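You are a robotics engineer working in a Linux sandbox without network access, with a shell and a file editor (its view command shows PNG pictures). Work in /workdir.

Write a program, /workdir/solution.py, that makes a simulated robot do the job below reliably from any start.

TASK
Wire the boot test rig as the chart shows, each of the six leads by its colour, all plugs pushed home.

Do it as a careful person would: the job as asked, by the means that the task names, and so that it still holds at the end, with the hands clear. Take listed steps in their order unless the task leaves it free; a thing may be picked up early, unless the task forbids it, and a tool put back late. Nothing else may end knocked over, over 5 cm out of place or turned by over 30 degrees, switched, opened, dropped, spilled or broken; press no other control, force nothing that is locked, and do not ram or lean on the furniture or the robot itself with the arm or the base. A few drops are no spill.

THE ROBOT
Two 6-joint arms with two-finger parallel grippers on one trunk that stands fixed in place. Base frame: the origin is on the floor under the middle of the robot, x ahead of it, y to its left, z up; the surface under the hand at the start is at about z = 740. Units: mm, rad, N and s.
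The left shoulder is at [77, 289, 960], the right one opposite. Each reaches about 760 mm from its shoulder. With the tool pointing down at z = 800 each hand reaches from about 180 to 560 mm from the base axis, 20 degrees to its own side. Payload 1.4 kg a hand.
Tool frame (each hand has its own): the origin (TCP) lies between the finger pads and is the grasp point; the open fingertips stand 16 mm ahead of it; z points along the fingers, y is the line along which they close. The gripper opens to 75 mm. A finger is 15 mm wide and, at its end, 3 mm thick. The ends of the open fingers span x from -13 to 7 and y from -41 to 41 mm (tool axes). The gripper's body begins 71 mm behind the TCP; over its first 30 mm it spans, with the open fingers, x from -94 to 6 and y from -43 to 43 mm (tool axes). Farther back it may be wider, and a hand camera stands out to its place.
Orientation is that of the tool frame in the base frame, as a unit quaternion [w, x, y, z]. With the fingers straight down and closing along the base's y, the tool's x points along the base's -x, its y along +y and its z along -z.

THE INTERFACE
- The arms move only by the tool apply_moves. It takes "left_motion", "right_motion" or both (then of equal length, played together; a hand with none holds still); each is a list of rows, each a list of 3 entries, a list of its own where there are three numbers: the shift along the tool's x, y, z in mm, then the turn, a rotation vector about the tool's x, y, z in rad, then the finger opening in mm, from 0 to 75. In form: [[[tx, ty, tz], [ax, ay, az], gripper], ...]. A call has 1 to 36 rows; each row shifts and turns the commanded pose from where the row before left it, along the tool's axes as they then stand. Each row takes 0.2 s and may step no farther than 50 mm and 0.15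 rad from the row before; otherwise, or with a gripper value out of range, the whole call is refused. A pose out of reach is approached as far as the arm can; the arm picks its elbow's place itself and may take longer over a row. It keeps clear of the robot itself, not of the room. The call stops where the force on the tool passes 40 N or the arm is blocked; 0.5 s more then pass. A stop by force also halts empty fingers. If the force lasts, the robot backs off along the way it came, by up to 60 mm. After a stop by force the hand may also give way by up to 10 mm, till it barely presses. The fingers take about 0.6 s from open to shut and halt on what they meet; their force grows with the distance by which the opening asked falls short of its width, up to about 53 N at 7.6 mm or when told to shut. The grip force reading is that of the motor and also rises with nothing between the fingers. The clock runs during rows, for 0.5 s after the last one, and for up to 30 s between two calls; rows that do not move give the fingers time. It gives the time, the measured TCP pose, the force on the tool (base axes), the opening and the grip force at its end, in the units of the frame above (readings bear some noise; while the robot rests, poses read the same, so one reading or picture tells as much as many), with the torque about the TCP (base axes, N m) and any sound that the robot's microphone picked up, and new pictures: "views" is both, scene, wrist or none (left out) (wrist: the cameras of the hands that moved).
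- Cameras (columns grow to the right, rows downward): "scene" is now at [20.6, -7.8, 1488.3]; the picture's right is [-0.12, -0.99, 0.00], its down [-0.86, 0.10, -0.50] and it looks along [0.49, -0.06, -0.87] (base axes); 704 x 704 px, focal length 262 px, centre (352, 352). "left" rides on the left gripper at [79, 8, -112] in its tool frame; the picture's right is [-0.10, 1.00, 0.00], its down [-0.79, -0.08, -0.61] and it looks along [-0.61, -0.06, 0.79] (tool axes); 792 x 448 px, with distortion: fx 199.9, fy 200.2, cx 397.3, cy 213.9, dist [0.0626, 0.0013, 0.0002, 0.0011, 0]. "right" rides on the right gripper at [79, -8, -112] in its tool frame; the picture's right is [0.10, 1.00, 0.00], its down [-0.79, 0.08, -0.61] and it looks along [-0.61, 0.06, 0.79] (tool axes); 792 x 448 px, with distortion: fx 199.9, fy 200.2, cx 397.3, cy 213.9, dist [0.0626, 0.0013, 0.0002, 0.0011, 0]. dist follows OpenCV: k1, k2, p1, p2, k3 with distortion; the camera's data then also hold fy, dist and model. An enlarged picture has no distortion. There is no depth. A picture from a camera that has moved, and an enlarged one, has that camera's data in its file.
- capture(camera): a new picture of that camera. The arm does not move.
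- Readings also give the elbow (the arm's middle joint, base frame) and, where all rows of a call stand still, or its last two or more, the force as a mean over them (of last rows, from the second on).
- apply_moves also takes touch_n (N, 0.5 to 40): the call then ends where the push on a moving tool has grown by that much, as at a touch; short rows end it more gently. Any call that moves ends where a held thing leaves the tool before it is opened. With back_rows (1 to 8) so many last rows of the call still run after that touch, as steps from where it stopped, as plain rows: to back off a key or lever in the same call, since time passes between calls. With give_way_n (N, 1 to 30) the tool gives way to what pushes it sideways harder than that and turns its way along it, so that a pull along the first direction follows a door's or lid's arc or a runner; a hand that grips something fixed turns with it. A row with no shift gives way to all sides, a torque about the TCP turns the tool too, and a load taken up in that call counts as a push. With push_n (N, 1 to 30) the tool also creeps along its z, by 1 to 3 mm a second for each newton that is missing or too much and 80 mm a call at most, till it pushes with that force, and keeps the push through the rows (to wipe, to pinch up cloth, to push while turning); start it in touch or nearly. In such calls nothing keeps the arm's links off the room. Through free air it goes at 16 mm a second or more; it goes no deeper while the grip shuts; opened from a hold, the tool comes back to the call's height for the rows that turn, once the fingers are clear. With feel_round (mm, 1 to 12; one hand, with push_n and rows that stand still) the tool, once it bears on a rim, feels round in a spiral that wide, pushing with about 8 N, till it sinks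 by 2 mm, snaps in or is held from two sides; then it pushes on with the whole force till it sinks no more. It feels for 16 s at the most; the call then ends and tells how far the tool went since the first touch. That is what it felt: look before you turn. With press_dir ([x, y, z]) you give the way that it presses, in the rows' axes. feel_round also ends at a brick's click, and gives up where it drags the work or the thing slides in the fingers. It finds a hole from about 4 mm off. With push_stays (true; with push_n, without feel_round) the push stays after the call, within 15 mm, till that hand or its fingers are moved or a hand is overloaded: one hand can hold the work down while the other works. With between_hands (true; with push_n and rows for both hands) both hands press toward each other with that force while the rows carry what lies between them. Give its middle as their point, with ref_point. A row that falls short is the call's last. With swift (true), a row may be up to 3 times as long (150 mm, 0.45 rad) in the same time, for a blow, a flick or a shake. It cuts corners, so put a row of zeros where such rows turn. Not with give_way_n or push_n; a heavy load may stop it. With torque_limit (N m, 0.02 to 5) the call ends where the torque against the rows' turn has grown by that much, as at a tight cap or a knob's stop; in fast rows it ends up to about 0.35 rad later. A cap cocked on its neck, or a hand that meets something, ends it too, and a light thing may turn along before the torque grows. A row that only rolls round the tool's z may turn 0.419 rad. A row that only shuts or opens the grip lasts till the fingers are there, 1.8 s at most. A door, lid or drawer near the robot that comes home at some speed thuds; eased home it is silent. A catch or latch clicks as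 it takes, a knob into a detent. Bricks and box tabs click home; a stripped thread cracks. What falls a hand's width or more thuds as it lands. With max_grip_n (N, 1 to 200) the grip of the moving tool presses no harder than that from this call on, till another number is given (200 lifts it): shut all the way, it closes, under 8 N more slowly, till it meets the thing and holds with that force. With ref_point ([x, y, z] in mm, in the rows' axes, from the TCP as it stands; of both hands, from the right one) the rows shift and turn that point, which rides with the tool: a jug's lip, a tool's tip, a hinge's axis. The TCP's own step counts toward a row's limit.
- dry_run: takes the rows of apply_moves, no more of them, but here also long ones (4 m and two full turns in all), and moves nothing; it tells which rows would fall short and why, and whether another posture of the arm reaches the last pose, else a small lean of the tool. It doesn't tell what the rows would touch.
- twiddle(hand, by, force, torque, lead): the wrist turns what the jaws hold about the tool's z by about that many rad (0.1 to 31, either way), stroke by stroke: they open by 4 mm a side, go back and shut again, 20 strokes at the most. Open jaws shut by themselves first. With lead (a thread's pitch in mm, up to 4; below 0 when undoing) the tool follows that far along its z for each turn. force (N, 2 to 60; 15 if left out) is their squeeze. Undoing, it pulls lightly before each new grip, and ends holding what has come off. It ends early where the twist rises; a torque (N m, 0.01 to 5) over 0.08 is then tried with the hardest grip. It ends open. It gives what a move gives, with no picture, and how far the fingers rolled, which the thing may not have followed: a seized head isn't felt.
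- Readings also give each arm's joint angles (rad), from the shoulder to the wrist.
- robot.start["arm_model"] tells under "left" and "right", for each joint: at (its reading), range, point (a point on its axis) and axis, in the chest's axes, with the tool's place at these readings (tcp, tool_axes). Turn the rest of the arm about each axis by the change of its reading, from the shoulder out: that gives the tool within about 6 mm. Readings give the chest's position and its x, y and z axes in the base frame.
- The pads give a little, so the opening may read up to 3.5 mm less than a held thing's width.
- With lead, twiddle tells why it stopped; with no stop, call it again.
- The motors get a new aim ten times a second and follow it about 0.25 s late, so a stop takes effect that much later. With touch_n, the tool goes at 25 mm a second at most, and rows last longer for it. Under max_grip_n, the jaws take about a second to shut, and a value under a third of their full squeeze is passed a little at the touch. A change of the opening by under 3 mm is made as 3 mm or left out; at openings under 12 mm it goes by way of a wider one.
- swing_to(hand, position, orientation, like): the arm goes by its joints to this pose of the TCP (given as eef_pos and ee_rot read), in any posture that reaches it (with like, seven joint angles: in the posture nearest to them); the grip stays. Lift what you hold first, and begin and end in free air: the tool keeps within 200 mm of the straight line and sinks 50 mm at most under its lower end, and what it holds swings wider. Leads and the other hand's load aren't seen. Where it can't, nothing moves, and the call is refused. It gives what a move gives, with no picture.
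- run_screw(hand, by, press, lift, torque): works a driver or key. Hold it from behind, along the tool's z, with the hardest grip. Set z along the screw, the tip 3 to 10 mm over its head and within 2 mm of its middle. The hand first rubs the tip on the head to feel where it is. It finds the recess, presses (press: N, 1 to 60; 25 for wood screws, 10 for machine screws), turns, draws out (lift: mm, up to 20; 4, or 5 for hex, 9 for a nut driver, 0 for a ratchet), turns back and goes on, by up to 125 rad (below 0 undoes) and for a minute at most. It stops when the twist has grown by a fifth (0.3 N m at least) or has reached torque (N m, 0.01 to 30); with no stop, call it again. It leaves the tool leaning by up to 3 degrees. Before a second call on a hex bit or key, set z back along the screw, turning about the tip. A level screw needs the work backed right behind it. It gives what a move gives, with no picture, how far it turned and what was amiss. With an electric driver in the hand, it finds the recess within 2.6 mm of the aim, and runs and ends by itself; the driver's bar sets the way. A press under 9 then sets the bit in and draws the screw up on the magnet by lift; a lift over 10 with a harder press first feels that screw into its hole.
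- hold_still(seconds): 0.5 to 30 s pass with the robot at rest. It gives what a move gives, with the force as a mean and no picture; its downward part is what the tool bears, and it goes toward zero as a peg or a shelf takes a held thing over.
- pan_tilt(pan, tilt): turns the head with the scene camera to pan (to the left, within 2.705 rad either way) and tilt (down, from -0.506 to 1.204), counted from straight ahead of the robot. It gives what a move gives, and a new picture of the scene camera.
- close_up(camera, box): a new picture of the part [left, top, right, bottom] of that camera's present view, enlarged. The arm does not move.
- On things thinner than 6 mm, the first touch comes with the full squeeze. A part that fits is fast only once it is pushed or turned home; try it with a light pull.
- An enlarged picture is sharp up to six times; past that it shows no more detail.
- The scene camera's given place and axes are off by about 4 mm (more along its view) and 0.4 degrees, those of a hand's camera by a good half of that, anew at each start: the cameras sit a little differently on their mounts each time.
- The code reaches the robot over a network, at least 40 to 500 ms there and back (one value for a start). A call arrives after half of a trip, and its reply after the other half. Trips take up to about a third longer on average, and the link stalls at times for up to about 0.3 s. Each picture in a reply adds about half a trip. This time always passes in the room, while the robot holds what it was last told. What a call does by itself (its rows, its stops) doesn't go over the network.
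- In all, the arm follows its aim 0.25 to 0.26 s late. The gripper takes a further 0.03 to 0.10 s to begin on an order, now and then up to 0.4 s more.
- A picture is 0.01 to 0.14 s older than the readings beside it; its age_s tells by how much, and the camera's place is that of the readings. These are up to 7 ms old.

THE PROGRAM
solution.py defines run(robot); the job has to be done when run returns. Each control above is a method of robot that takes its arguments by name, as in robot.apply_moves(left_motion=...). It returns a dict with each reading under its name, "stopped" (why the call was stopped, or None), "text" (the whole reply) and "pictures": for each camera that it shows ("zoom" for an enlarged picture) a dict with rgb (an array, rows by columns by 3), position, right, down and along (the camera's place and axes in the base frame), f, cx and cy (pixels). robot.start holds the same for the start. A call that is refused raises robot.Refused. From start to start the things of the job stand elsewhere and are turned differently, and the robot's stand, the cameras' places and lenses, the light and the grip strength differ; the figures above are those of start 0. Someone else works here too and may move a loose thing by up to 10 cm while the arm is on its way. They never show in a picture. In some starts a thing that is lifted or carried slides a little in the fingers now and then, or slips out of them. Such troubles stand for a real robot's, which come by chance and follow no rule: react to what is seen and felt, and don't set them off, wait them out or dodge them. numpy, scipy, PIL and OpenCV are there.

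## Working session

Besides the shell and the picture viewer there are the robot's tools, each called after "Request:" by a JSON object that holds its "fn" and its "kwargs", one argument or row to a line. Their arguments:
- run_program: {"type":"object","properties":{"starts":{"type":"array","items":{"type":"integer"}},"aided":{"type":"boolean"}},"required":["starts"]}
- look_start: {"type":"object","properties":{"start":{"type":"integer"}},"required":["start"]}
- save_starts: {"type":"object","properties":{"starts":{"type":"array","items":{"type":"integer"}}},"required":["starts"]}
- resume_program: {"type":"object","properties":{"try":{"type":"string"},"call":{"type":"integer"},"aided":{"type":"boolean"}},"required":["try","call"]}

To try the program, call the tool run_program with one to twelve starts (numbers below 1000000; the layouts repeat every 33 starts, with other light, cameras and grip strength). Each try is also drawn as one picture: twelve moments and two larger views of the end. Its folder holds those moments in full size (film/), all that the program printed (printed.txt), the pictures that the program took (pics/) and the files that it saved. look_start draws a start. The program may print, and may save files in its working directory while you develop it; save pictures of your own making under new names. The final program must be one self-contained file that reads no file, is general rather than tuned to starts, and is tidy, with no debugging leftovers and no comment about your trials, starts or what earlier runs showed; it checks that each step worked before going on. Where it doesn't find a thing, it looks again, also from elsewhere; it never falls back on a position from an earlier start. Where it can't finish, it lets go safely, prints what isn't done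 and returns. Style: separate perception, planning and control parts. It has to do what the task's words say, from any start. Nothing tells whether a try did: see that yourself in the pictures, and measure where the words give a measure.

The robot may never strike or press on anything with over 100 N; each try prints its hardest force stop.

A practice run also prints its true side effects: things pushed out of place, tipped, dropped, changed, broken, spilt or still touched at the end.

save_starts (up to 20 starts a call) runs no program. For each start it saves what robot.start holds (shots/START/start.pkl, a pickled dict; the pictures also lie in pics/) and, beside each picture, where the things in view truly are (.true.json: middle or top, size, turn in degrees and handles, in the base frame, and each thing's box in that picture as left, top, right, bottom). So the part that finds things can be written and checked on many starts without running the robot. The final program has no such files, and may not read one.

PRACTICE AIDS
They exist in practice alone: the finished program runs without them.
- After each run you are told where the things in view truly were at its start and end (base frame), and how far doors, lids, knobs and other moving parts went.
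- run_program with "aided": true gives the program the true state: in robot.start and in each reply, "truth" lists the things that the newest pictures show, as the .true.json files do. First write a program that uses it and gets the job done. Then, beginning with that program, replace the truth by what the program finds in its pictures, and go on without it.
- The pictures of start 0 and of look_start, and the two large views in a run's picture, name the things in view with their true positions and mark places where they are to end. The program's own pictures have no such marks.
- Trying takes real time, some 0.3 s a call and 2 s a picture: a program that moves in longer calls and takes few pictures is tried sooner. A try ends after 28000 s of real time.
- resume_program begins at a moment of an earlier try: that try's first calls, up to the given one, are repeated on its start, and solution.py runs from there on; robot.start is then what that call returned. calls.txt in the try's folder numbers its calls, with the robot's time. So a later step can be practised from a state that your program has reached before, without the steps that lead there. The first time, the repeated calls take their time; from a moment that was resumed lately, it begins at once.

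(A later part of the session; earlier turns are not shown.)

```bash
cd /workdir && cat src/d1_survey.py src/d2_fit.py
```

```text
@dataclass(eq=False)
class Plug:
    """A plug that lies on the table."""
    lead: Lead
    pose: Pose
    score: float


def tint_over_table(log, known):
    """The log colours less those of the bare table nearby."""
    bare = known
    for reach, limit in ((25.0, 0.3), (12.0, 0.15), (8.0, 0.12), (6.0, 0.0)):
        weight = bare + 1e-3 * known + 1e-9
        table = blur(log * weight[..., None], reach) / blur(weight, reach)[..., None]
        tint = (log - table) * known[..., None]
        bare = known & ~ndimage.binary_dilation(np.abs(tint).max(-1) > limit, iterations=2)
    return tint


def colour_shares(tint):
    """For each lead, how much each pixel (log of colour over the table's) is of that lead."""
    light = tint.mean(-1)
    chroma = tint - light[..., None]
    strength = np.linalg.norm(chroma, axis=-1)
    plain = np.clip((0.3 - strength) / 0.12, 0, 1)
    shares = {}
    for lead in LEADS:
        own = np.float32(lead.tint)
        size = np.linalg.norm(own - own.mean())
        if size > 0.3:
            along = chroma @ (own - own.mean()) / size
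            pure = np.clip((along / (strength + 1e-3) - 0.72) / 0.15, 0, 1)
            shares[lead] = pure * np.clip((along / size - 0.2) / 0.5, 0, 1)
        elif own.mean() > 0:
            shares[lead] = plain * np.clip((light - 0.05) / 0.12, 0, 1)
        else:
            shares[lead] = plain * np.clip((-light - 0.42) / 0.22, 0, 1)
    return shares


class Survey:
    """The table in front of the rig as seen from above, a pixel to the mm."""

    LEVEL = 6.0
    SURE = 0.72
    CORNER = np.array([50.0, TABLE_LEFT + 10, LEVEL])

    def __init__(self, views, taken=()):
        grid = sheet(self.CORNER, -EX, -EY, round(60 - TABLE_FRONT), round(TABLE_LEFT - TABLE_RIGHT + 20))
        x, y = grid[..., 0], grid[..., 1]
        rgb, known = np.zeros(grid.shape, np.float32), np.zeros(x.shape, bool)
        for view in views:
            colours, inside = view.sample(grid)
            rgb[inside] = colours[inside]
            known |= inside
        known &= (x > TABLE_FRONT + 2) & (y > TABLE_RIGHT + 5) & (y < TABLE_LEFT - 5)
        known &= (x < -7) | (np.abs(y) > 392 + np.maximum(x, 0) * 0.6)
        tint = tint_over_table(np.log(blur(rgb, 0.6) + 8), known)
        self.shares = colour_shares(tint)
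        boots = np.reshape([socket_place(socket) - 30 * EX for socket in taken], (-1, 3))
        self.seated = views[0].on_plane(views[0].project(boots), 2, self.LEVEL)
        self.open = np.ones(x.shape, np.float32)
        for boot in self.seated:
            cv2.circle(self.open, np.round(self.pixels(boot)).astype(int).tolist(), 12, 0, -1)
        self.plugs = [plug for lead in LEADS for plug in self._find(lead)]
        self.shares[BLACK] *= tint.mean(-1) < -0.8

    def pixels(self, points):
        return (self.CORNER - points)[..., 1::-1]

    def share(self, lead, points):
        return lookup(self.shares[lead], self.pixels(points))

    @staticmethod
    def _template(shape):
        """Weights, round the middle of the body, that are above zero where the lead's colour should be."""
        x, y = np.mgrid[40:-41:-1, 40:-41:-1]
        y, half, side = np.abs(y), shape.BODY / 2, shape.width / 2
        body = (np.abs(x) < half) & (y < side)
        tail = (x <= -half) & (x > -half - shape.BOOT - 8) & (y < 2.5)
        around = (np.abs(x) < half + 7) & (y < side + 4) & ~body & ((y > 3.5) | (x > 0))
        ahead = (x > half + shape.pin) & (x < half + shape.pin + 10) & (y < 3.5)
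        parts = ((body, 0.8), (tail, 0.2), (around, -0.8), (ahead, -0.15))
        return sum(part * weight / part.sum() for part, weight in parts).astype(np.float32)

    def _cable_side(self, lead, pose):
        """From 1 where the cable leaves the back of the plug to -1 where it leaves the front."""
        along, bend = np.arange(0, 50, 2.0), np.linspace(-1, 1, 15)[:, None, None]
        aside = bend * along ** 2 / 70 + np.array([-3, 0, 3])[:, None]
        ends = []
        for way in (-1, 1):
            points = MIDDLE + way * (along + 24 - np.abs(aside) / 3)[..., None] * EX + aside[..., None] * EY
            ends.append(self.share(lead, pose.apply(points).reshape(-1, len(along), 3)).mean(1).max())
        return ends[0] - ends[1]

    def _find(self, lead):
        """The plugs of this lead, by the thick places of its colour."""
        shape, share = lead.shape, np.pad(self.shares[lead] * self.open, 50)
        template = self._template(shape)
        angles = np.arange(0, 360, 4.0)
        turned = [cv2.warpAffine(template, cv2.getRotationMatrix2D((40, 40), angle, 1), (81, 81)) for angle in angles]
        thick, plugs = blur(share, 4.0), []
        while thick.max() > 0.42 and len(plugs) < 10:
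            row, column = np.unravel_index(np.argmax(thick), thick.shape)
            cv2.circle(thick, (int(column), int(row)), 12, 0, -1)
            window = share[row - 50:row + 51, column - 50:column + 51]
            peaks = [peak(cv2.matchTemplate(window, weights, cv2.TM_CCORR)) for weights in turned]
            scores = np.array([score for _, score in peaks])
            first = np.argmax(scores)
            for best in (first, np.argmax(scores * (np.cos(np.radians(angles - angles[first])) < -0.9))):
                (across, down), score = peaks[best]
                middle = self.CORNER - (row + down - 60, column + across - 60, self.LEVEL - shape.height / 2)
                pose = Pose(turn(EZ * math.radians(angles[best])), middle) @ Pose(None, -MIDDLE)
                plugs.append(Plug(lead, pose, score + 0.2 * self._cable_side(lead, pose)))
        found = []
        for plug in sorted(plugs, key=lambda plug: -plug.score):
            offsets = [np.abs((other.pose.inv() @ plug.pose).apply(MIDDLE) - MIDDLE) for other in found]
            by_socket = (np.linalg.norm(self.seated - plug.pose.p, axis=1) < 18).any()
            if plug.score > (self.SURE if by_socket else 0.5) and all(x > 30 or y > 11 for x, y, _ in offsets):
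                found.append(plug)
        return found[:3]

    def cable_of(self, lead):
        """Free stretches of this lead's cable, each told as a plug with its middle there."""
        share = self.shares[lead]
        down, across = np.gradient(blur(share, 1.2))
        slant = blur(down * down - across * across, 5) + 2j * blur(down * across, 5)
        straight = np.abs(slant) > 0.75 * blur(down * down + across * across, 5)
        ridge, stretches = blur(share, 1.2) * straight * (blur(share, 4.0) < 0.5), []
        while ridge.max() > 0.4 and len(stretches) < 30:
            row, column = np.unravel_index(np.argmax(ridge), ridge.shape)
            cv2.circle(ridge, (int(column), int(row)), 18, 0, -1)
            middle = self.CORNER - (row, column, self.LEVEL - lead.shape.height / 2)
            pose = Pose(turn(EZ * np.angle(-slant[row, column]) / 2), middle) @ Pose(None, -MIDDLE)
            stretches.append(Plug(lead, pose, 0.0))
        return stretches

    def clutter(self, pose, xs, ys, leads=LEADS):
        """How many square mm of these leads lie in a rectangle given in the frame of the pose."""
        patch = pose.apply(sheet((xs[0], ys[0], 0), EX, EY, round(xs[1] - xs[0]), round(ys[1] - ys[0])))
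        return float(sum(self.share(lead, patch).sum() for lead in leads))


class EdgeFit:
    """Fits a plug's shape to the edges in an enlarged picture.

    Moves of the plug are a shift and a turn about the middle of its body, along its own axes.
    `jaws` is the pose and the opening of a hand that holds the plug.
    """

    def __init__(self, view, shape, jaws=None):
        self.view, self.shape, self.jaws = view, shape, jaws
        self.log = np.log(view.rgb.astype(np.float32) + 20)

    def _moved(self, pose, move):
        rotation = turn(move[3:])
        return pose @ Pose(rotation, move[:3] + MIDDLE - rotation @ MIDDLE)

    def _pieces(self, pose, samples):
        """Short pieces of the edges in sight: their points, and their normals in the picture."""
        eye, shape = pose.inv().apply(self.view.pose.p), self.shape
        pieces = []
        for start, end in np.vstack([part.edges_from(eye) for part in shape.parts]):
            length = np.linalg.norm(end - start)
            count = round(length / 2.6)
            shares = (np.arange(count)[:, None] + np.linspace(0.15, 0.85, samples)) / max(count, 1)
            pieces += list(start + shares[..., None] * (end - start))
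        pieces = np.array(pieces)
        hidden = np.any([part.hides(pieces.reshape(-1, 3), eye) for part in (*shape.parts, shape.cord)], 0)
        if self.jaws:
            hand, opening = self.jaws
            in_hand = hand.inv() @ pose
            x, y, _ = in_hand.apply(pieces.reshape(-1, 3)).T
            hidden |= (np.abs(y - in_hand.apply(MIDDLE)[1]) > opening / 2 - 0.6) & (x > -17) & (x < 4)
        pieces = pieces[~hidden.reshape(-1, samples).any(1)]
        pixels = self.view.project(pose.apply(pieces))
        return pieces, unit(pixels[:, -1] - pixels[:, 0])[:, ::-1] * (1, -1)

    def _scores(self, image, pose, moves, reach):
        """How well the edges match after each of these moves."""
        pieces, normals = self._pieces(pose, 2)
        points = (pieces - MIDDLE).reshape(-1, 3) @ turn(moves[:, 3:]).transpose(0, 2, 1)
        pixels = self.view.project(pose.apply(points + moves[:, None, :3] + MIDDLE))
        side = np.repeat(normals, 2, 0) * reach
        step = lookup(image, pixels + side) - lookup(image, pixels - side)
        step = np.linalg.norm(step[:, ::2] + step[:, 1::2], axis=-1) / 2
        return (step / (step + 0.15)).mean(1)

    def search(self, pose, spread, count):
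        """The best matches for moves of about this spread, by ever narrower random draws."""
        chance, spread = np.random.default_rng(1), np.array(spread, float)
        scale = self.view.focal[0] / np.linalg.norm(self.view.pose.p - pose.p)
        moves = chance.uniform(-1, 1, (count, 6)) * spread
        jitter = np.minimum(spread / 3, np.repeat([1.2, 0.06], 3))
        for width, kept in ((0.8, 40), (0.5, 20), (0.3, 10), (0.2, 4)):
            scores = self._scores(blur(self.log, 0.7 * width * scale), pose, moves, width * scale)
            moves = moves[np.argsort(-scores)[:kept]]
            if kept > 4:
                children = np.repeat(moves, 1200 // kept, 0)
                moves = np.vstack([moves, children + chance.normal(size=children.shape) * jitter * width])
        return [self._moved(pose, move) for move in moves]

    def measure(self, image, pose, reach):
        """The pieces, their normals, how far off the nearest edge lies and how clear it is."""
        pieces, normals = self._pieces(pose, 7)
        offsets = np.arange(-reach - 1.5, reach + 1.6, 0.5)
        pixels = self.view.project(pose.apply(pieces))
        across = pixels[:, :, None] + offsets[:, None] * normals[:, None, None]
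        profile = lookup(image, across.reshape(-1, len(offsets), 2)).reshape(len(pieces), 7, -1, 3).mean(1)
        step = np.linalg.norm(profile[:, 4:] - profile[:, :-4], axis=-1)
        left, centre, right = step[:, :-2], step[:, 1:-1], step[:, 2:]
        offsets = offsets[3:-3]
        clear = centre / (centre + 0.08) * (centre >= left) * (centre > right) * (centre > 0.025)
        best = np.arange(len(pieces)), np.argmax(clear * np.exp(-(offsets / reach) ** 2), 1)
        between = (right - left)[best] / np.maximum(2 * centre - left - right, 1e-6)[best] / 4
        return pieces, normals, offsets[best[1]] + np.clip(between, -0.25, 0.25), clear[best]

    def refine(self, pose, expected, spread):
        """The pose that fits the edges best, and the share of the edges that it explains."""
        image, steps = blur(self.log, 0.8), np.repeat([0.01, 0.001], 3)
        for reach in (5, 4, 3, 2.5, 2, 2):
            pieces, normals, off, clear = self.measure(image, pose, reach)
            points = pieces[:, 3]
            here = self.view.project(pose.apply(points))
            slopes = np.array([((self.view.project(self._moved(pose, move).apply(points)) - here) * normals).sum(1)
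                               for move in np.diag(steps)]).T / steps
            apart = expected.inv() @ pose
            prior = np.r_[apart.apply(MIDDLE) - MIDDLE, turn_of(apart.R)]
            move = np.zeros(6)
            for _ in range(4):
                weight = clear / (1 + ((off - slopes @ move) / (0.35 * reach)) ** 2)
                normal = slopes.T @ (slopes * weight[:, None]) + np.diag(1 / np.square(spread))
                move = np.linalg.solve(normal, slopes.T @ (weight * off) - prior / np.square(spread))
            pose = self._moved(pose, move)
        return pose, float(np.mean((np.abs(off - slopes @ move) < 1.2) * np.minimum(2 * clear, 1)))

    def find(self, expected, reach, spread):
        """The plug's pose within `reach` of the expected one, and its match (0 to 1)."""
        starts = self.search(expected, reach, 4000 if reach[1] < 10 else 20000)
        fits = [self.refine(pose, expected, spread) for pose in (expected, *starts)]
        return max(fits, key=lambda fit: fit[1] - 0.01 * np.linalg.norm(fit[0].p - expected.p))

    def lead_at(self, pose, surroundings):
        """The lead whose colour the plug has, seen against these pixels of the room."""
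        body = self.view.sample(pose.apply(sheet((-36, -2, 2), 4 * EX, 2 * EY, 7, 3)))[0]
        own, room = (np.log(np.median(colours.reshape(-1, 3), 0) + 8) for colours in (body, surroundings))
        differences = own - room - np.array([lead.tint for lead in LEADS])
        return LEADS[np.argmin(6 * differences.var(1) + differences.mean(1) ** 2)]
```

```bash
cd /workdir && cat src/e_arm.py src/f_eyes.py
```

```text
# ----------------------------------------------------------------- control

JOINTS = [0, 1, 3, 4, 5, 6]


class Chain:
    """Forward and inverse kinematics of one arm, in the base frame."""

    def __init__(self, model, chest):
        self.zero = np.array(model["at"])[JOINTS]
        self.limits = np.array(model["range"])[JOINTS]
        self.points = chest.apply(np.array(model["point"])[JOINTS])
        self.axes = unit(np.array(model["axis"])[JOINTS]) @ chest.R.T
        self.tool = chest @ Pose(nearest_rotation(np.array(model["tool_axes"]).T), model["tcp"])

    def frames(self, q):
        """The tool's pose, and a point on each joint's axis with that axis."""
        link, points, axes = Pose(), [], []
        for point, axis, rotation in zip(self.points, self.axes, turn(self.axes * (q - self.zero)[:, None])):
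            points.append(link.apply(point))
            axes.append(link.R @ axis)
            link = link @ Pose(rotation, point - rotation @ point)
        return link @ self.tool, np.array(points), np.array(axes)

    def forward(self, q):
        return self.frames(q)[0]

    def jacobian(self, q):
        pose, points, axes = self.frames(q)
        return pose, np.vstack([np.cross(axes, pose.p - points).T, axes.T])

    def inverse(self, target, q):
        """The joint angles near q that give this pose, or None."""
        for _ in range(40):
            pose, jacobian = self.jacobian(q)
            step = np.linalg.lstsq(jacobian, pose.to(target), rcond=None)[0]
            size = np.abs(step).max()
            q = q + step * min(1.0, 0.4 / max(size, 1e-9))
            if size < 1e-6:
                return q
        return None

    def margin(self, q):
        """How far the joints are from their limits and the elbow from being straight."""
        return min((q - self.limits[:, 0]).min(), (self.limits[:, 1] - q).min(), q[2] - 0.45)


class Halted(Exception):
    """A move was stopped, or cannot be made."""


def hand_axes(yaw, tilt):
    """Fingers down, leaning forward by `tilt`, the hand facing along `yaw`."""
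    return turn(EZ * yaw) @ turn(-EY * tilt) @ np.diag([-1.0, 1.0, -1.0])


class Arm:
    """One arm, steered by its joints.

    The joints are soft and stick, so each aim leads its joint by the slack of
    the way it goes. Poses are true ones, in the rig frame: the error of the
    readings comes from the hand camera.
    """

    STIFFNESS = np.array([80.0, 80.0, 80.0, 10.0, 10.0, 10.0]) * 1000
    SLACK = np.array([6.0, 23.0, 13.0, 15.0, 11.0, 11.0]) / 1000
    RUN_UP = np.array([16.0, 16.0, 22.0, 26.0, 22.0, 18.0]) / 1000
    PLAY = np.array([2.0, 0.0, 0.0, 0.0, 0.0, 0.0]) / 1000
    FLEX = np.array([0.12, 0.055, 0.02, 0.08, 0.1, 0.1])

    def __init__(self, robot, side):
        start = robot.start
        chest = Pose(nearest_rotation(np.array(start["chest axes"]).T), start["chest position"])
        self.robot, self.side = robot, side
        self.chain = Chain(start["arm_model"][side], chest)
        self.rig = Pose()
        self.error = np.zeros(6)
        self.slack = np.array([-self.SLACK, self.SLACK])
        self.snapped = self.adrift = False
        self.partner = None
        self._read(start)
        self.aim = self.q
        self.opening = min(self.width, 75.0)

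    def _read(self, reply):
        w, x, y, z = reply[self.side + "_ee_rot"]
        self.reading = Pose(Rotation.from_quat([x, y, z, w]).as_matrix(), reply[self.side + "_eef_pos"])
        joints = np.array(reply[self.side + "_joint angles"])[JOINTS]
        exact = self.chain.inverse(self.reading, joints)
        self.q = joints if exact is None else exact
        self.width = reply[self.side + "_width"]
        self.snapped |= any(line.startswith("heard") and "snap" in line for line in reply["text"].splitlines())
        self.reply = reply

    def _give(self, lead):
        """How far the links stay behind the motors when the aim leads by this much."""
        return self.PLAY * np.tanh(lead / 0.002) + self.FLEX * np.clip(lead, -2 * self.SLACK, 2 * self.SLACK)

    @property
    def joints(self):
        return self.q + self.error - self._give(self.aim - self.q)

    @property
    def pose(self):
        return self.rig.inv() @ self.chain.forward(self.joints)

    def seen_at(self, pose):
        """Takes this as the hand's true pose."""
        joints = self.chain.inverse(self.rig @ pose, self.joints)
        if joints is not None:
            self.error += joints - self.joints

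    def solve(self, pose, near=None):
        joints = self.chain.inverse(self.rig @ pose, self.joints if near is None else near)
        if joints is None or self.chain.margin(joints - self.error) < 0:
            raise Halted("out of reach")
        return joints

    def path(self, poses, step):
        """The joints along straight lines through these poses, `step` mm apart and slowing at the end."""
        path, here = [self.joints], self.pose
        for there in poses:
            move = here.to(there)
            length = max(np.linalg.norm(move[:3]), np.linalg.norm(move[3:]) * 330, 1e-3)
            left = [n * step for n in (0.5, 0.2, 0.06) if n * step < length * 0.7] if there is poses[-1] else []
            far = left.pop(0) if left else 0.0
            left = [*np.linspace(length, far, math.ceil((length - far) / step) + 1)[1:], *left] + [0.0] * (far > 0)
            for share in 1 - np.array(left) / length:
                path.append(self.solve(here.moved(share * move[:3], share * move[3:]), path[-1]))
            here = there

    def _aim_for(self, joints, way, torque=0.0):
        lead = np.where(way > 0, self.slack[1], self.slack[0])
        lead = np.where(way == 0, self.slack.mean(0), lead) + torque / self.STIFFNESS
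        return joints - self.error + self._give(lead) + lead

    def _learn(self, way, rate):
        """Takes the lead that is left over as the slack of the way each joint went."""
        for joint in () if self.adrift else np.flatnonzero(way):
            slack = self.slack[int(way[joint] > 0)]
            seen = np.clip((self.aim - self.q)[joint] * way[joint] / self.SLACK[joint], 0.2, 2.0)
            slack[joint] += rate * (seen * way[joint] * self.SLACK[joint] - slack[joint])

    def _call(self, control, **arguments):
        """A stop sets the aims of both arms to about where they then are."""
        self._read(control(**arguments))
        if self.reply["stopped"]:
            self.partner._read(self.reply)
            for arm in (self, self.partner):
                arm.aim, arm.adrift = arm.q, True
            raise Halted(self.reply["stopped"])

    def _play(self, aims, rest, picture=False):
        """Runs through these aims, a row each where the step allows, and rests."""
        rows, last, here = [], self.aim, self.chain.forward(self.aim)
        for aim in aims:
            step = here.to(self.chain.forward(aim))
            parts = math.ceil(max(np.linalg.norm(step[:3]) / 44, np.linalg.norm(step[3:]) / 0.13, 1))
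            for part in np.linspace(last, aim, parts + 1)[1:]:
                there = self.chain.forward(part)
                step = here.inv() @ there
                rows.append([step.p.tolist(), turn_of(step.R).tolist(), self.opening])
                here = there
            last = aim
        rows += [[[0, 0, 0], [0, 0, 0], self.opening]] * rest
        for first in range(0, len(rows), 36):
            views = {"views": "wrist"} if picture and first + 36 >= len(rows) else {}
            self._call(self.robot.apply_moves, **{self.side + "_motion": rows[first:first + 36]}, **views)
        self.aim = last

    def move(self, *poses, step=40.0, picture=False, free=True):
        """Goes along straight lines through these poses; `free` says that it ends in free air."""
        path = self.path(poses, step)
        way, turned, aims = np.sign(self.aim - self.q - self.slack.mean(0)), path[0].copy(), []
        for before, joints in zip(path, path[1:]):
            back = (joints - before) * way < -0.0003
            way, turned = np.where(back, -way, way), np.where(back, before, turned)
            aims.append(self._aim_for(joints, way))
        self._play(aims, 3, picture)
        if free:
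            self._learn(way * (np.abs(path[-1] - turned) > self.RUN_UP), 0.3)

    def _way_along(self, goal, lead_in):
        """The joints at the goal, and how far each travels over the lead-in."""
        end = self.solve(goal)
        travel = end - self.solve(goal.moved(-lead_in), end)
        return end, np.where(travel < -0.002, -1, 1) * np.maximum(np.abs(travel), self.RUN_UP)

    def ease_in(self, goal, lead_in, rate):
        """Backs off and comes up to the goal with every joint sliding, and learns from where it ends."""
        end, travel = self._way_along(goal, lead_in)
        way, start = np.sign(travel), end - travel
        aims = [self._aim_for(start, np.sign(start - self.joints))] * 2
        aims += [self._aim_for(start + share * travel, way) for share in (0.1, 0.4, 0.7, 1.0)]
        self._play(aims, 3, picture=True)
        self._learn(way, rate)

    def push(self, goal, lead_in, point, force, picture=False):
        """Holds the hand at the goal, pressing along the lead-in at this point of the tool."""
        end, travel = self._way_along(goal, lead_in)
        pose, jacobian = self.chain.jacobian(end)
        force = self.rig.R @ unit(lead_in) * force
        torque = jacobian.T @ np.r_[force, np.cross(pose.R @ point, force)]
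        aim = self._aim_for(end, np.sign(travel), torque)
        self._play(np.linspace(self.aim, aim, 4)[1:], 2, picture)

    def relax(self):
        """Stays where it is and presses on nothing."""
        self._play(np.linspace(self.aim, self._aim_for(self.joints, np.zeros(6)), 4)[1:], 1)

    def grip(self, opening):
        self.opening = float(opening)
        self._play([], 3)

    def swing(self, aim):
        """Goes to this aim by the joints. Unlike rows, which only tell steps, that makes the aim known again."""
        pose = self.chain.forward(aim)
        x, y, z, w = Rotation.from_matrix(pose.R).as_quat()
        self._call(self.robot.swing_to, hand=self.side, position=pose.p.tolist(), orientation=[w, x, y, z],
                   like=np.insert(aim, 2, 0.0).tolist())
        self.aim, self.adrift = aim, False


def enlarge(robot, camera, view, points):
    """A new, enlarged picture of the part of this view that holds the points."""
    pixels = view.project(points)
    low, high = pixels.min(0), pixels.max(0)
    size = np.clip(high - low, [view.size[0] / 6, 40], view.size)
    low = np.clip((low + high - size) / 2, 0, view.size - size)
    box = [int(n) for n in (*low, *(low + size))]
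    picture = robot.close_up(camera=camera, box=box)["pictures"]["zoom"]
    return View(picture, view.pose @ view.reading.inv())


class Head:
    """The head camera, which stays still once it has found the rig."""

    def __init__(self, robot):
        self.robot = robot
        self.view = self.rig = self.rig_map = None

    def find_rig(self):
        """Looks for the rig, from several angles if need be; False if it isn't seen."""
        for pan, tilt in ((0.0, 1.05), (0.3, 0.95), (-0.3, 0.95), (0.0, 0.8)):
            self.robot.pan_tilt(pan=pan, tilt=tilt)
            self.view = View(self.robot.capture(camera="scene")["pictures"]["scene"])
            rough = find_rig(self.view)
            if rough is None:
                continue
            self.view.pose = rough.inv() @ self.view.reading
            views = [self.zoom(corners((-15, BOX_DEPTH), (y - 115, y + 115), (0, BOX_HEIGHT)))
                     for y in (-290, -97, 97, 290)]
            found = fit_rig(views, rough)
            if found is not None:
                self.view.pose = views[0].pose
                self.rig = Pose(turn(EZ * found.yaw), (*found.p[:2], TABLE_Z))
                self.rig_map = RigMap(views)
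                return True
        return False

    def zoom(self, points):
        return enlarge(self.robot, "scene", self.view, points)

    def table_views(self):
        return [self.zoom(corners((TABLE_FRONT, 50), ys, (0,)))
                for ys in ((TABLE_RIGHT, 15), (-15, TABLE_LEFT))]


class Wrist:
    """The camera on a hand. Each look at the rig tells the arm where it truly is."""

    def __init__(self, arm):
        self.arm = arm
        self.mount = arm.reading.inv() @ View(arm.robot.start["pictures"][arm.side]).reading
        self.rig_map = self.located_at = None

    def _own_shadow(self, view):
        """The part of the picture that the gripper hides."""
        half = self.arm.width / 2
        outline = [(0, half + 5, 20), (10, half + 24, -45), (18, 48, -62), (45, 40, -105)]
        outline += [(x, -y, z) for x, y, z in outline[::-1]]
        mask = np.zeros(view.rgb.shape[:2], np.uint8)
        cv2.fillPoly(mask, [view.project(outline, self.mount).astype(np.int32)], 1)
        return mask > 0

    def knows(self, joints):
        """Whether the last fix of the arm's place was made near this posture."""
        return self.located_at is not None and np.abs(joints - self.located_at).max() < 0.25

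    def look(self):
        """The present view, and whether the rig shows in it."""
        arm = self.arm
        pictures = arm.reply.get("pictures") or {}
        if arm.side not in pictures:
            pictures = arm.robot.capture(camera=arm.side)["pictures"]
        view = View(pictures[arm.side])
        view.pose = arm.pose @ self.mount
        hidden = self._own_shadow(view)
        located = (self.knows(arm.joints) and self.rig_map.locate(view, hidden, sure=True)
                   or self.rig_map.locate(view, hidden))
        if located:
            arm.seen_at(view.pose @ self.mount.inv())
            self.located_at = arm.joints
        return view, located

    def zoom(self, view, points):
        return enlarge(self.arm.robot, self.arm.side, view, points)
```

```bash
cd /workdir && cat src/g_hand.py
```

```text
class Failed(Exception):
    """A step did not work out."""


def level(pose):
    """The plug at the same place and heading, neither pitched nor rolled."""
    return Pose(turn(EZ * pose.yaw), pose.apply(MIDDLE)) @ Pose(None, -MIDDLE)


FINGER_END = np.array([(4.0, 0.0, 16.0), (-10.0, 0.0, 16.0)])


def grasp_of(shape, tilt, backwards=False):
    """The hand's pose in the frame of the plug, with the fingers' ends level with its underside."""
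    axes = hand_axes(0.0, tilt)
    lowest = (FINGER_END @ axes.T)[:, 2].min()
    ahead = Pose(axes, (-3 - 10 * math.sin(tilt), 0.0, -shape.height / 2 - lowest))
    return Pose(turn(EZ * math.pi * backwards), MIDDLE) @ ahead


def way_down(goal):
    """The poses that lead to just over a grasp; the first has a good view of the rig."""
    heading = np.clip(wrap(goal.yaw + math.pi), -0.4, 0.4)
    lookout = Pose(hand_axes(heading, 0.45), np.clip(goal.p, (-130, -320, 130), (-50, 320, 130)))
    return [lookout, goal.moved((130 - goal.p[2]) * EZ), goal.moved(32 * EZ)]


def way_up(start, retreat):
    """The poses that lift a grasp off the table, after drawing it back by this much."""
    return [start.moved(retreat + 5 * EZ), start.moved(retreat + 25 * EZ)]


def way_across(start, end, retreat):
    """The poses from one grasp on the table to another: along the table if near, else over all cables."""
    if np.linalg.norm(end.p - start.p) < 60:
        return [start.moved(8 * EZ), end.moved(12 * EZ), end.moved(2 * EZ)]
    return [*way_up(start, retreat), start.moved(retreat + 55 * EZ), end.moved(55 * EZ), end.moved(2 * EZ)]


class Hand:
    """What one arm does with a plug, each step checked with its camera."""

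    CARRY = 30.0
    LEAD_IN = 11 * EX

    # how far a search goes, how far the plug may well be off (both mm, rad), and the least match
    ON_TABLE = [((8, 8, 2, 0.5, 0.05, 0.25), (20, 20, 3, 1, 0.1, 1), 0.7),
                ((18, 18, 3, 0.8, 0.15, 0.3), (30, 30, 6, 1, 0.2, 1), 0.58)]
    IN_HAND = [((6, 3, 3, 0.5, 0.15, 0.02), (5, 3, 4, 1, 0.4, 0.03), 0.7),
               ((14, 3, 8, 0.5, 0.6, 0.03), (10, 3, 6, 1, 0.4, 0.03), 0.6)]
    IN_SOCKET = [((7, 1, 1.5, 0.5, 0.06, 0.03), (8, 0.4, 0.6, 1, 0.05, 0.03), 0.58)]

    def __init__(self, robot, side):
        self.arm = Arm(robot, side)
        self.wrist = Wrist(self.arm)
        self.parking = Pose(hand_axes(0.0, 0.8), (360.0, 330.0 if side == "left" else -330.0, 1130.0))
        self.lead = self.held = None
        self.centre = 0.0

    @property
    def shape(self):
        return self.lead.shape

    def park(self):
        """Goes up and out of the head camera's view."""
        arm = self.arm
        for height in (140, 70, 0):
            here = arm.pose
            try:
                arm.move(here.moved(max(height - here.p[2], 0) * EZ), arm.rig.inv() @ self.parking)
                break
            except Halted:
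                if height == 0:
                    raise
        if arm.adrift:
            arm.swing(arm.aim)

    def _find(self, view, expected, searches, jaws=None):
        """The pose of the lead's plug near the expected one, or None."""
        room = searches[-1][0][1] + 11
        zoom = self.wrist.zoom(view, expected.apply(corners((-35 - room, 5 + room), (-room, room), (-10, 10))))
        fit, best = EdgeFit(zoom, self.shape, jaws), (0.0, None)
        for reach, spread, least in searches:
            pose, match = fit.find(expected, reach, spread)
            if match > best[0] and fit.lead_at(pose, view.rgb[:150]) is self.lead:
                best = (match, pose)
            if best[0] > least:
                return best[1]
        return None

    def _see_held(self):
        """Finds the plug between the fingers."""
        arm = self.arm
        view, _ = self.wrist.look()
        pose = self._find(view, arm.pose @ self.held, self.IN_HAND, (arm.pose, arm.width))
        if pose is None or arm.width < 4:
            raise Failed("the plug doesn't show between the fingers")
        self.held = arm.pose.inv() @ pose

    def _look_out(self, pose):
        """Finds the arm's true place from this pose, or else from one nearer to the rig."""
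        for there in (pose, pose.moved((20, -0.15 * pose.p[1], -25))):
            self.arm.move(there, picture=True)
            view, located = self.wrist.look()
            if located:
                return view
        raise Failed("the hand's camera doesn't find the rig")

    def overlook(self, y):
        """An enlarged view of the table from above this place along the rig."""
        view = self._look_out(Pose(hand_axes(0.0, 0.3), (-20, y, 170)))
        return self.wrist.zoom(view, corners((TABLE_FRONT, -45), (y - 170, y + 170), (0,)))

    def _hover(self, lead, goal):
        """Brings the open hand over the pose of a grasp and looks."""
        arm, self.lead = self.arm, lead
        arm.opening = self.shape.width + 15
        lookout, high, hover = way_down(goal)
        if not self.wrist.knows(arm.solve(hover)):
            self._look_out(lookout)
        arm.move(high, hover, picture=True)
        return self.wrist.look()

    def _shut_at(self, goal, depth=1.5):
        """Comes down to a grasp, aiming this much deeper so as to reach the table, and shuts the fingers."""
        arm = self.arm
        goal = goal @ Pose(None, self.centre * EY)
        for _ in range(3):
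            arm.move(goal.moved(14 * EZ), goal.moved(-depth * EZ), step=15, free=False)
            if np.linalg.norm((goal.inv() @ arm.pose).p / (4, 3.5, 2 + depth)) < 1:
                break
        arm.grip(0)

    def _take(self, pose, grasp):
        arm = self.arm
        self._shut_at(level(pose) @ grasp)
        self.held = arm.pose.inv() @ level(pose)
        self.held.p[1] = -self.centre
        if not 0.75 * self.shape.width - 1 < arm.width < self.shape.width + 0.5:
            raise Failed("the fingers don't hold the plug alone")

    def pick(self, plug, grasp, retreat):
        view, _ = self._hover(plug.lead, plug.pose @ grasp)
        pose = self._find(view, plug.pose, self.ON_TABLE)
        if pose is None:
            raise Failed("the plug isn't where it was")
        self._take(pose, grasp)
        self.arm.move(*way_up(self.arm.pose, retreat), step=15, picture=True)
        self._see_held()
        self.centre = -self.held.apply(MIDDLE)[1]

    def drag(self, lead, start, end, retreat):
        """Pinches the part of the lead that lies at one grasp, and sets it down at the other."""
        _, located = self._hover(lead, start)
        self._shut_at(start, 2.5 if located else 7.0)
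        if self.arm.width < 0.8:
            raise Failed("nothing is between the fingers")
        self.arm.move(*way_across(start, end, retreat), step=18, free=False)
        self._let_go()

    def _let_go(self):
        self.held = None
        self.arm.grip(self.shape.width + 14)

    def _at(self, socket, depth):
        """The hand's pose that has the pin's tip this deep in the socket."""
        across = self.held.R[1]
        roll = 0.0 if self.shape is USB else math.atan2(across[2], across[1])
        return Pose(turn(-EX * roll), socket + (depth - self.shape.pin) * EX) @ self.held.inv()

    def _tip(self):
        return (self.arm.pose @ self.held).apply(EX * self.shape.pin)

    def _push(self, socket, force, picture=False):
        """Presses the plug toward the socket; being blocked is no trouble while the plug is still held."""
        goal = self._at(socket, min(self._tip()[0] + 4, self.shape.pin))
        try:
            self.arm.push(goal, self.LEAD_IN, self.held.apply(EX * self.shape.pin), force, picture)
        except Halted:
            if self.arm.width < 4:
                raise

    def _enter(self, socket):
        """Starts the pin in the socket."""
        arm = self.arm
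        for attempt in range(10):
            arm.ease_in(self._at(socket, -1.5), self.LEAD_IN, max(0.9 / (1 + attempt), 0.3))
            _, located = self.wrist.look()
            off = self._tip() - socket
            if not located or np.linalg.norm(off[1:]) > 1.3 + 0.1 * attempt or off[0] < -5:
                continue
            self._push(socket, 2)
            self._push(socket, 7, picture=True)
            self._see_held()
            if self._tip()[0] > 2.2:
                return
            self._withdraw(socket)
        raise Failed("the pin doesn't find the socket")

    def _withdraw(self, socket):
        self.arm.relax()
        self.arm.move(self._at(socket, -15.0), step=8, free=False)

    def _press_home(self, socket):
        """Pushes harder till the plug snaps in, and then once more; lets go and backs off."""
        arm = self.arm
        fingers_in_way = self.held.inv().apply(FINGER_END)[:, 0].max() > -1
        for force in (11,) if fingers_in_way else (11, 16, 21, 27, 33):
            last = arm.snapped
            self._push(socket, force)
            if last or (arm.snapped and force > 16):
                break
        arm.relax()
        self._let_go()
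        arm.move(arm.pose.moved((-8, 0, 30)), step=15, picture=True)

    def plug_in(self, socket):
        """Carries the held plug to the socket, pushes it in and lets go."""
        arm = self.arm
        front, here = self._at(socket, -20.0), arm.pose
        above = front.moved(self.CARRY * EZ)
        arm.move(here.moved((above.p[2] - here.p[2]) * EZ), above, front, step=25, picture=True)
        self._see_held()
        arm.snapped = False
        self._enter(socket)
        self._press_home(socket)

    def see_seated(self, socket):
        """The plug in this socket as the camera shows it from here, or None."""
        view, located = self.wrist.look()
        return self._find(view, Pose(None, socket - 3 * EX), self.IN_SOCKET) if located else None

    def visit(self, lead, socket):
        """Goes to look at the plug in a socket, from several sides if need be."""
        for tilt, heading in ((0.52, 0.0), (0.2, 0.3), (0.3, -0.3)):
            view, located = self._hover(lead, Pose(turn(EZ * heading), socket) @ grasp_of(lead.shape, tilt))
            pose = self._find(view, Pose(None, socket - 3 * EX), self.IN_SOCKET) if located else None
            if pose is not None:
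                return pose
        return None

    def press_again(self, pose, socket, anew):
        """Takes a plug that sticks out of its socket and pushes it home; `anew` draws it out first."""
        self._take(pose, grasp_of(self.shape, 0.52))
        self._see_held()
        self.arm.snapped = False
        if anew:
            self._withdraw(socket)
            self._enter(socket)
        else:
            self._push(socket, 5)
        self._press_home(socket)

    def give_up(self):
        """Sets down what the fingers hold, clear of the rig, and opens them."""
        arm = self.arm
        try:
            if self.held is not None and arm.width > 0.8:
                arm.relax()
                plug = arm.pose @ self.held
                back = max(plug.p[0] + 65, 0) if plug.p[2] > 20 else 0
                down = plug.apply(MIDDLE)[2] - self.shape.height / 2 - 2
                arm.move(arm.pose.moved(-back * EX), arm.pose.moved(-back * EX - down * EZ), step=12, free=False)
        finally:
            if self.lead is not None:
                self._let_go()
```

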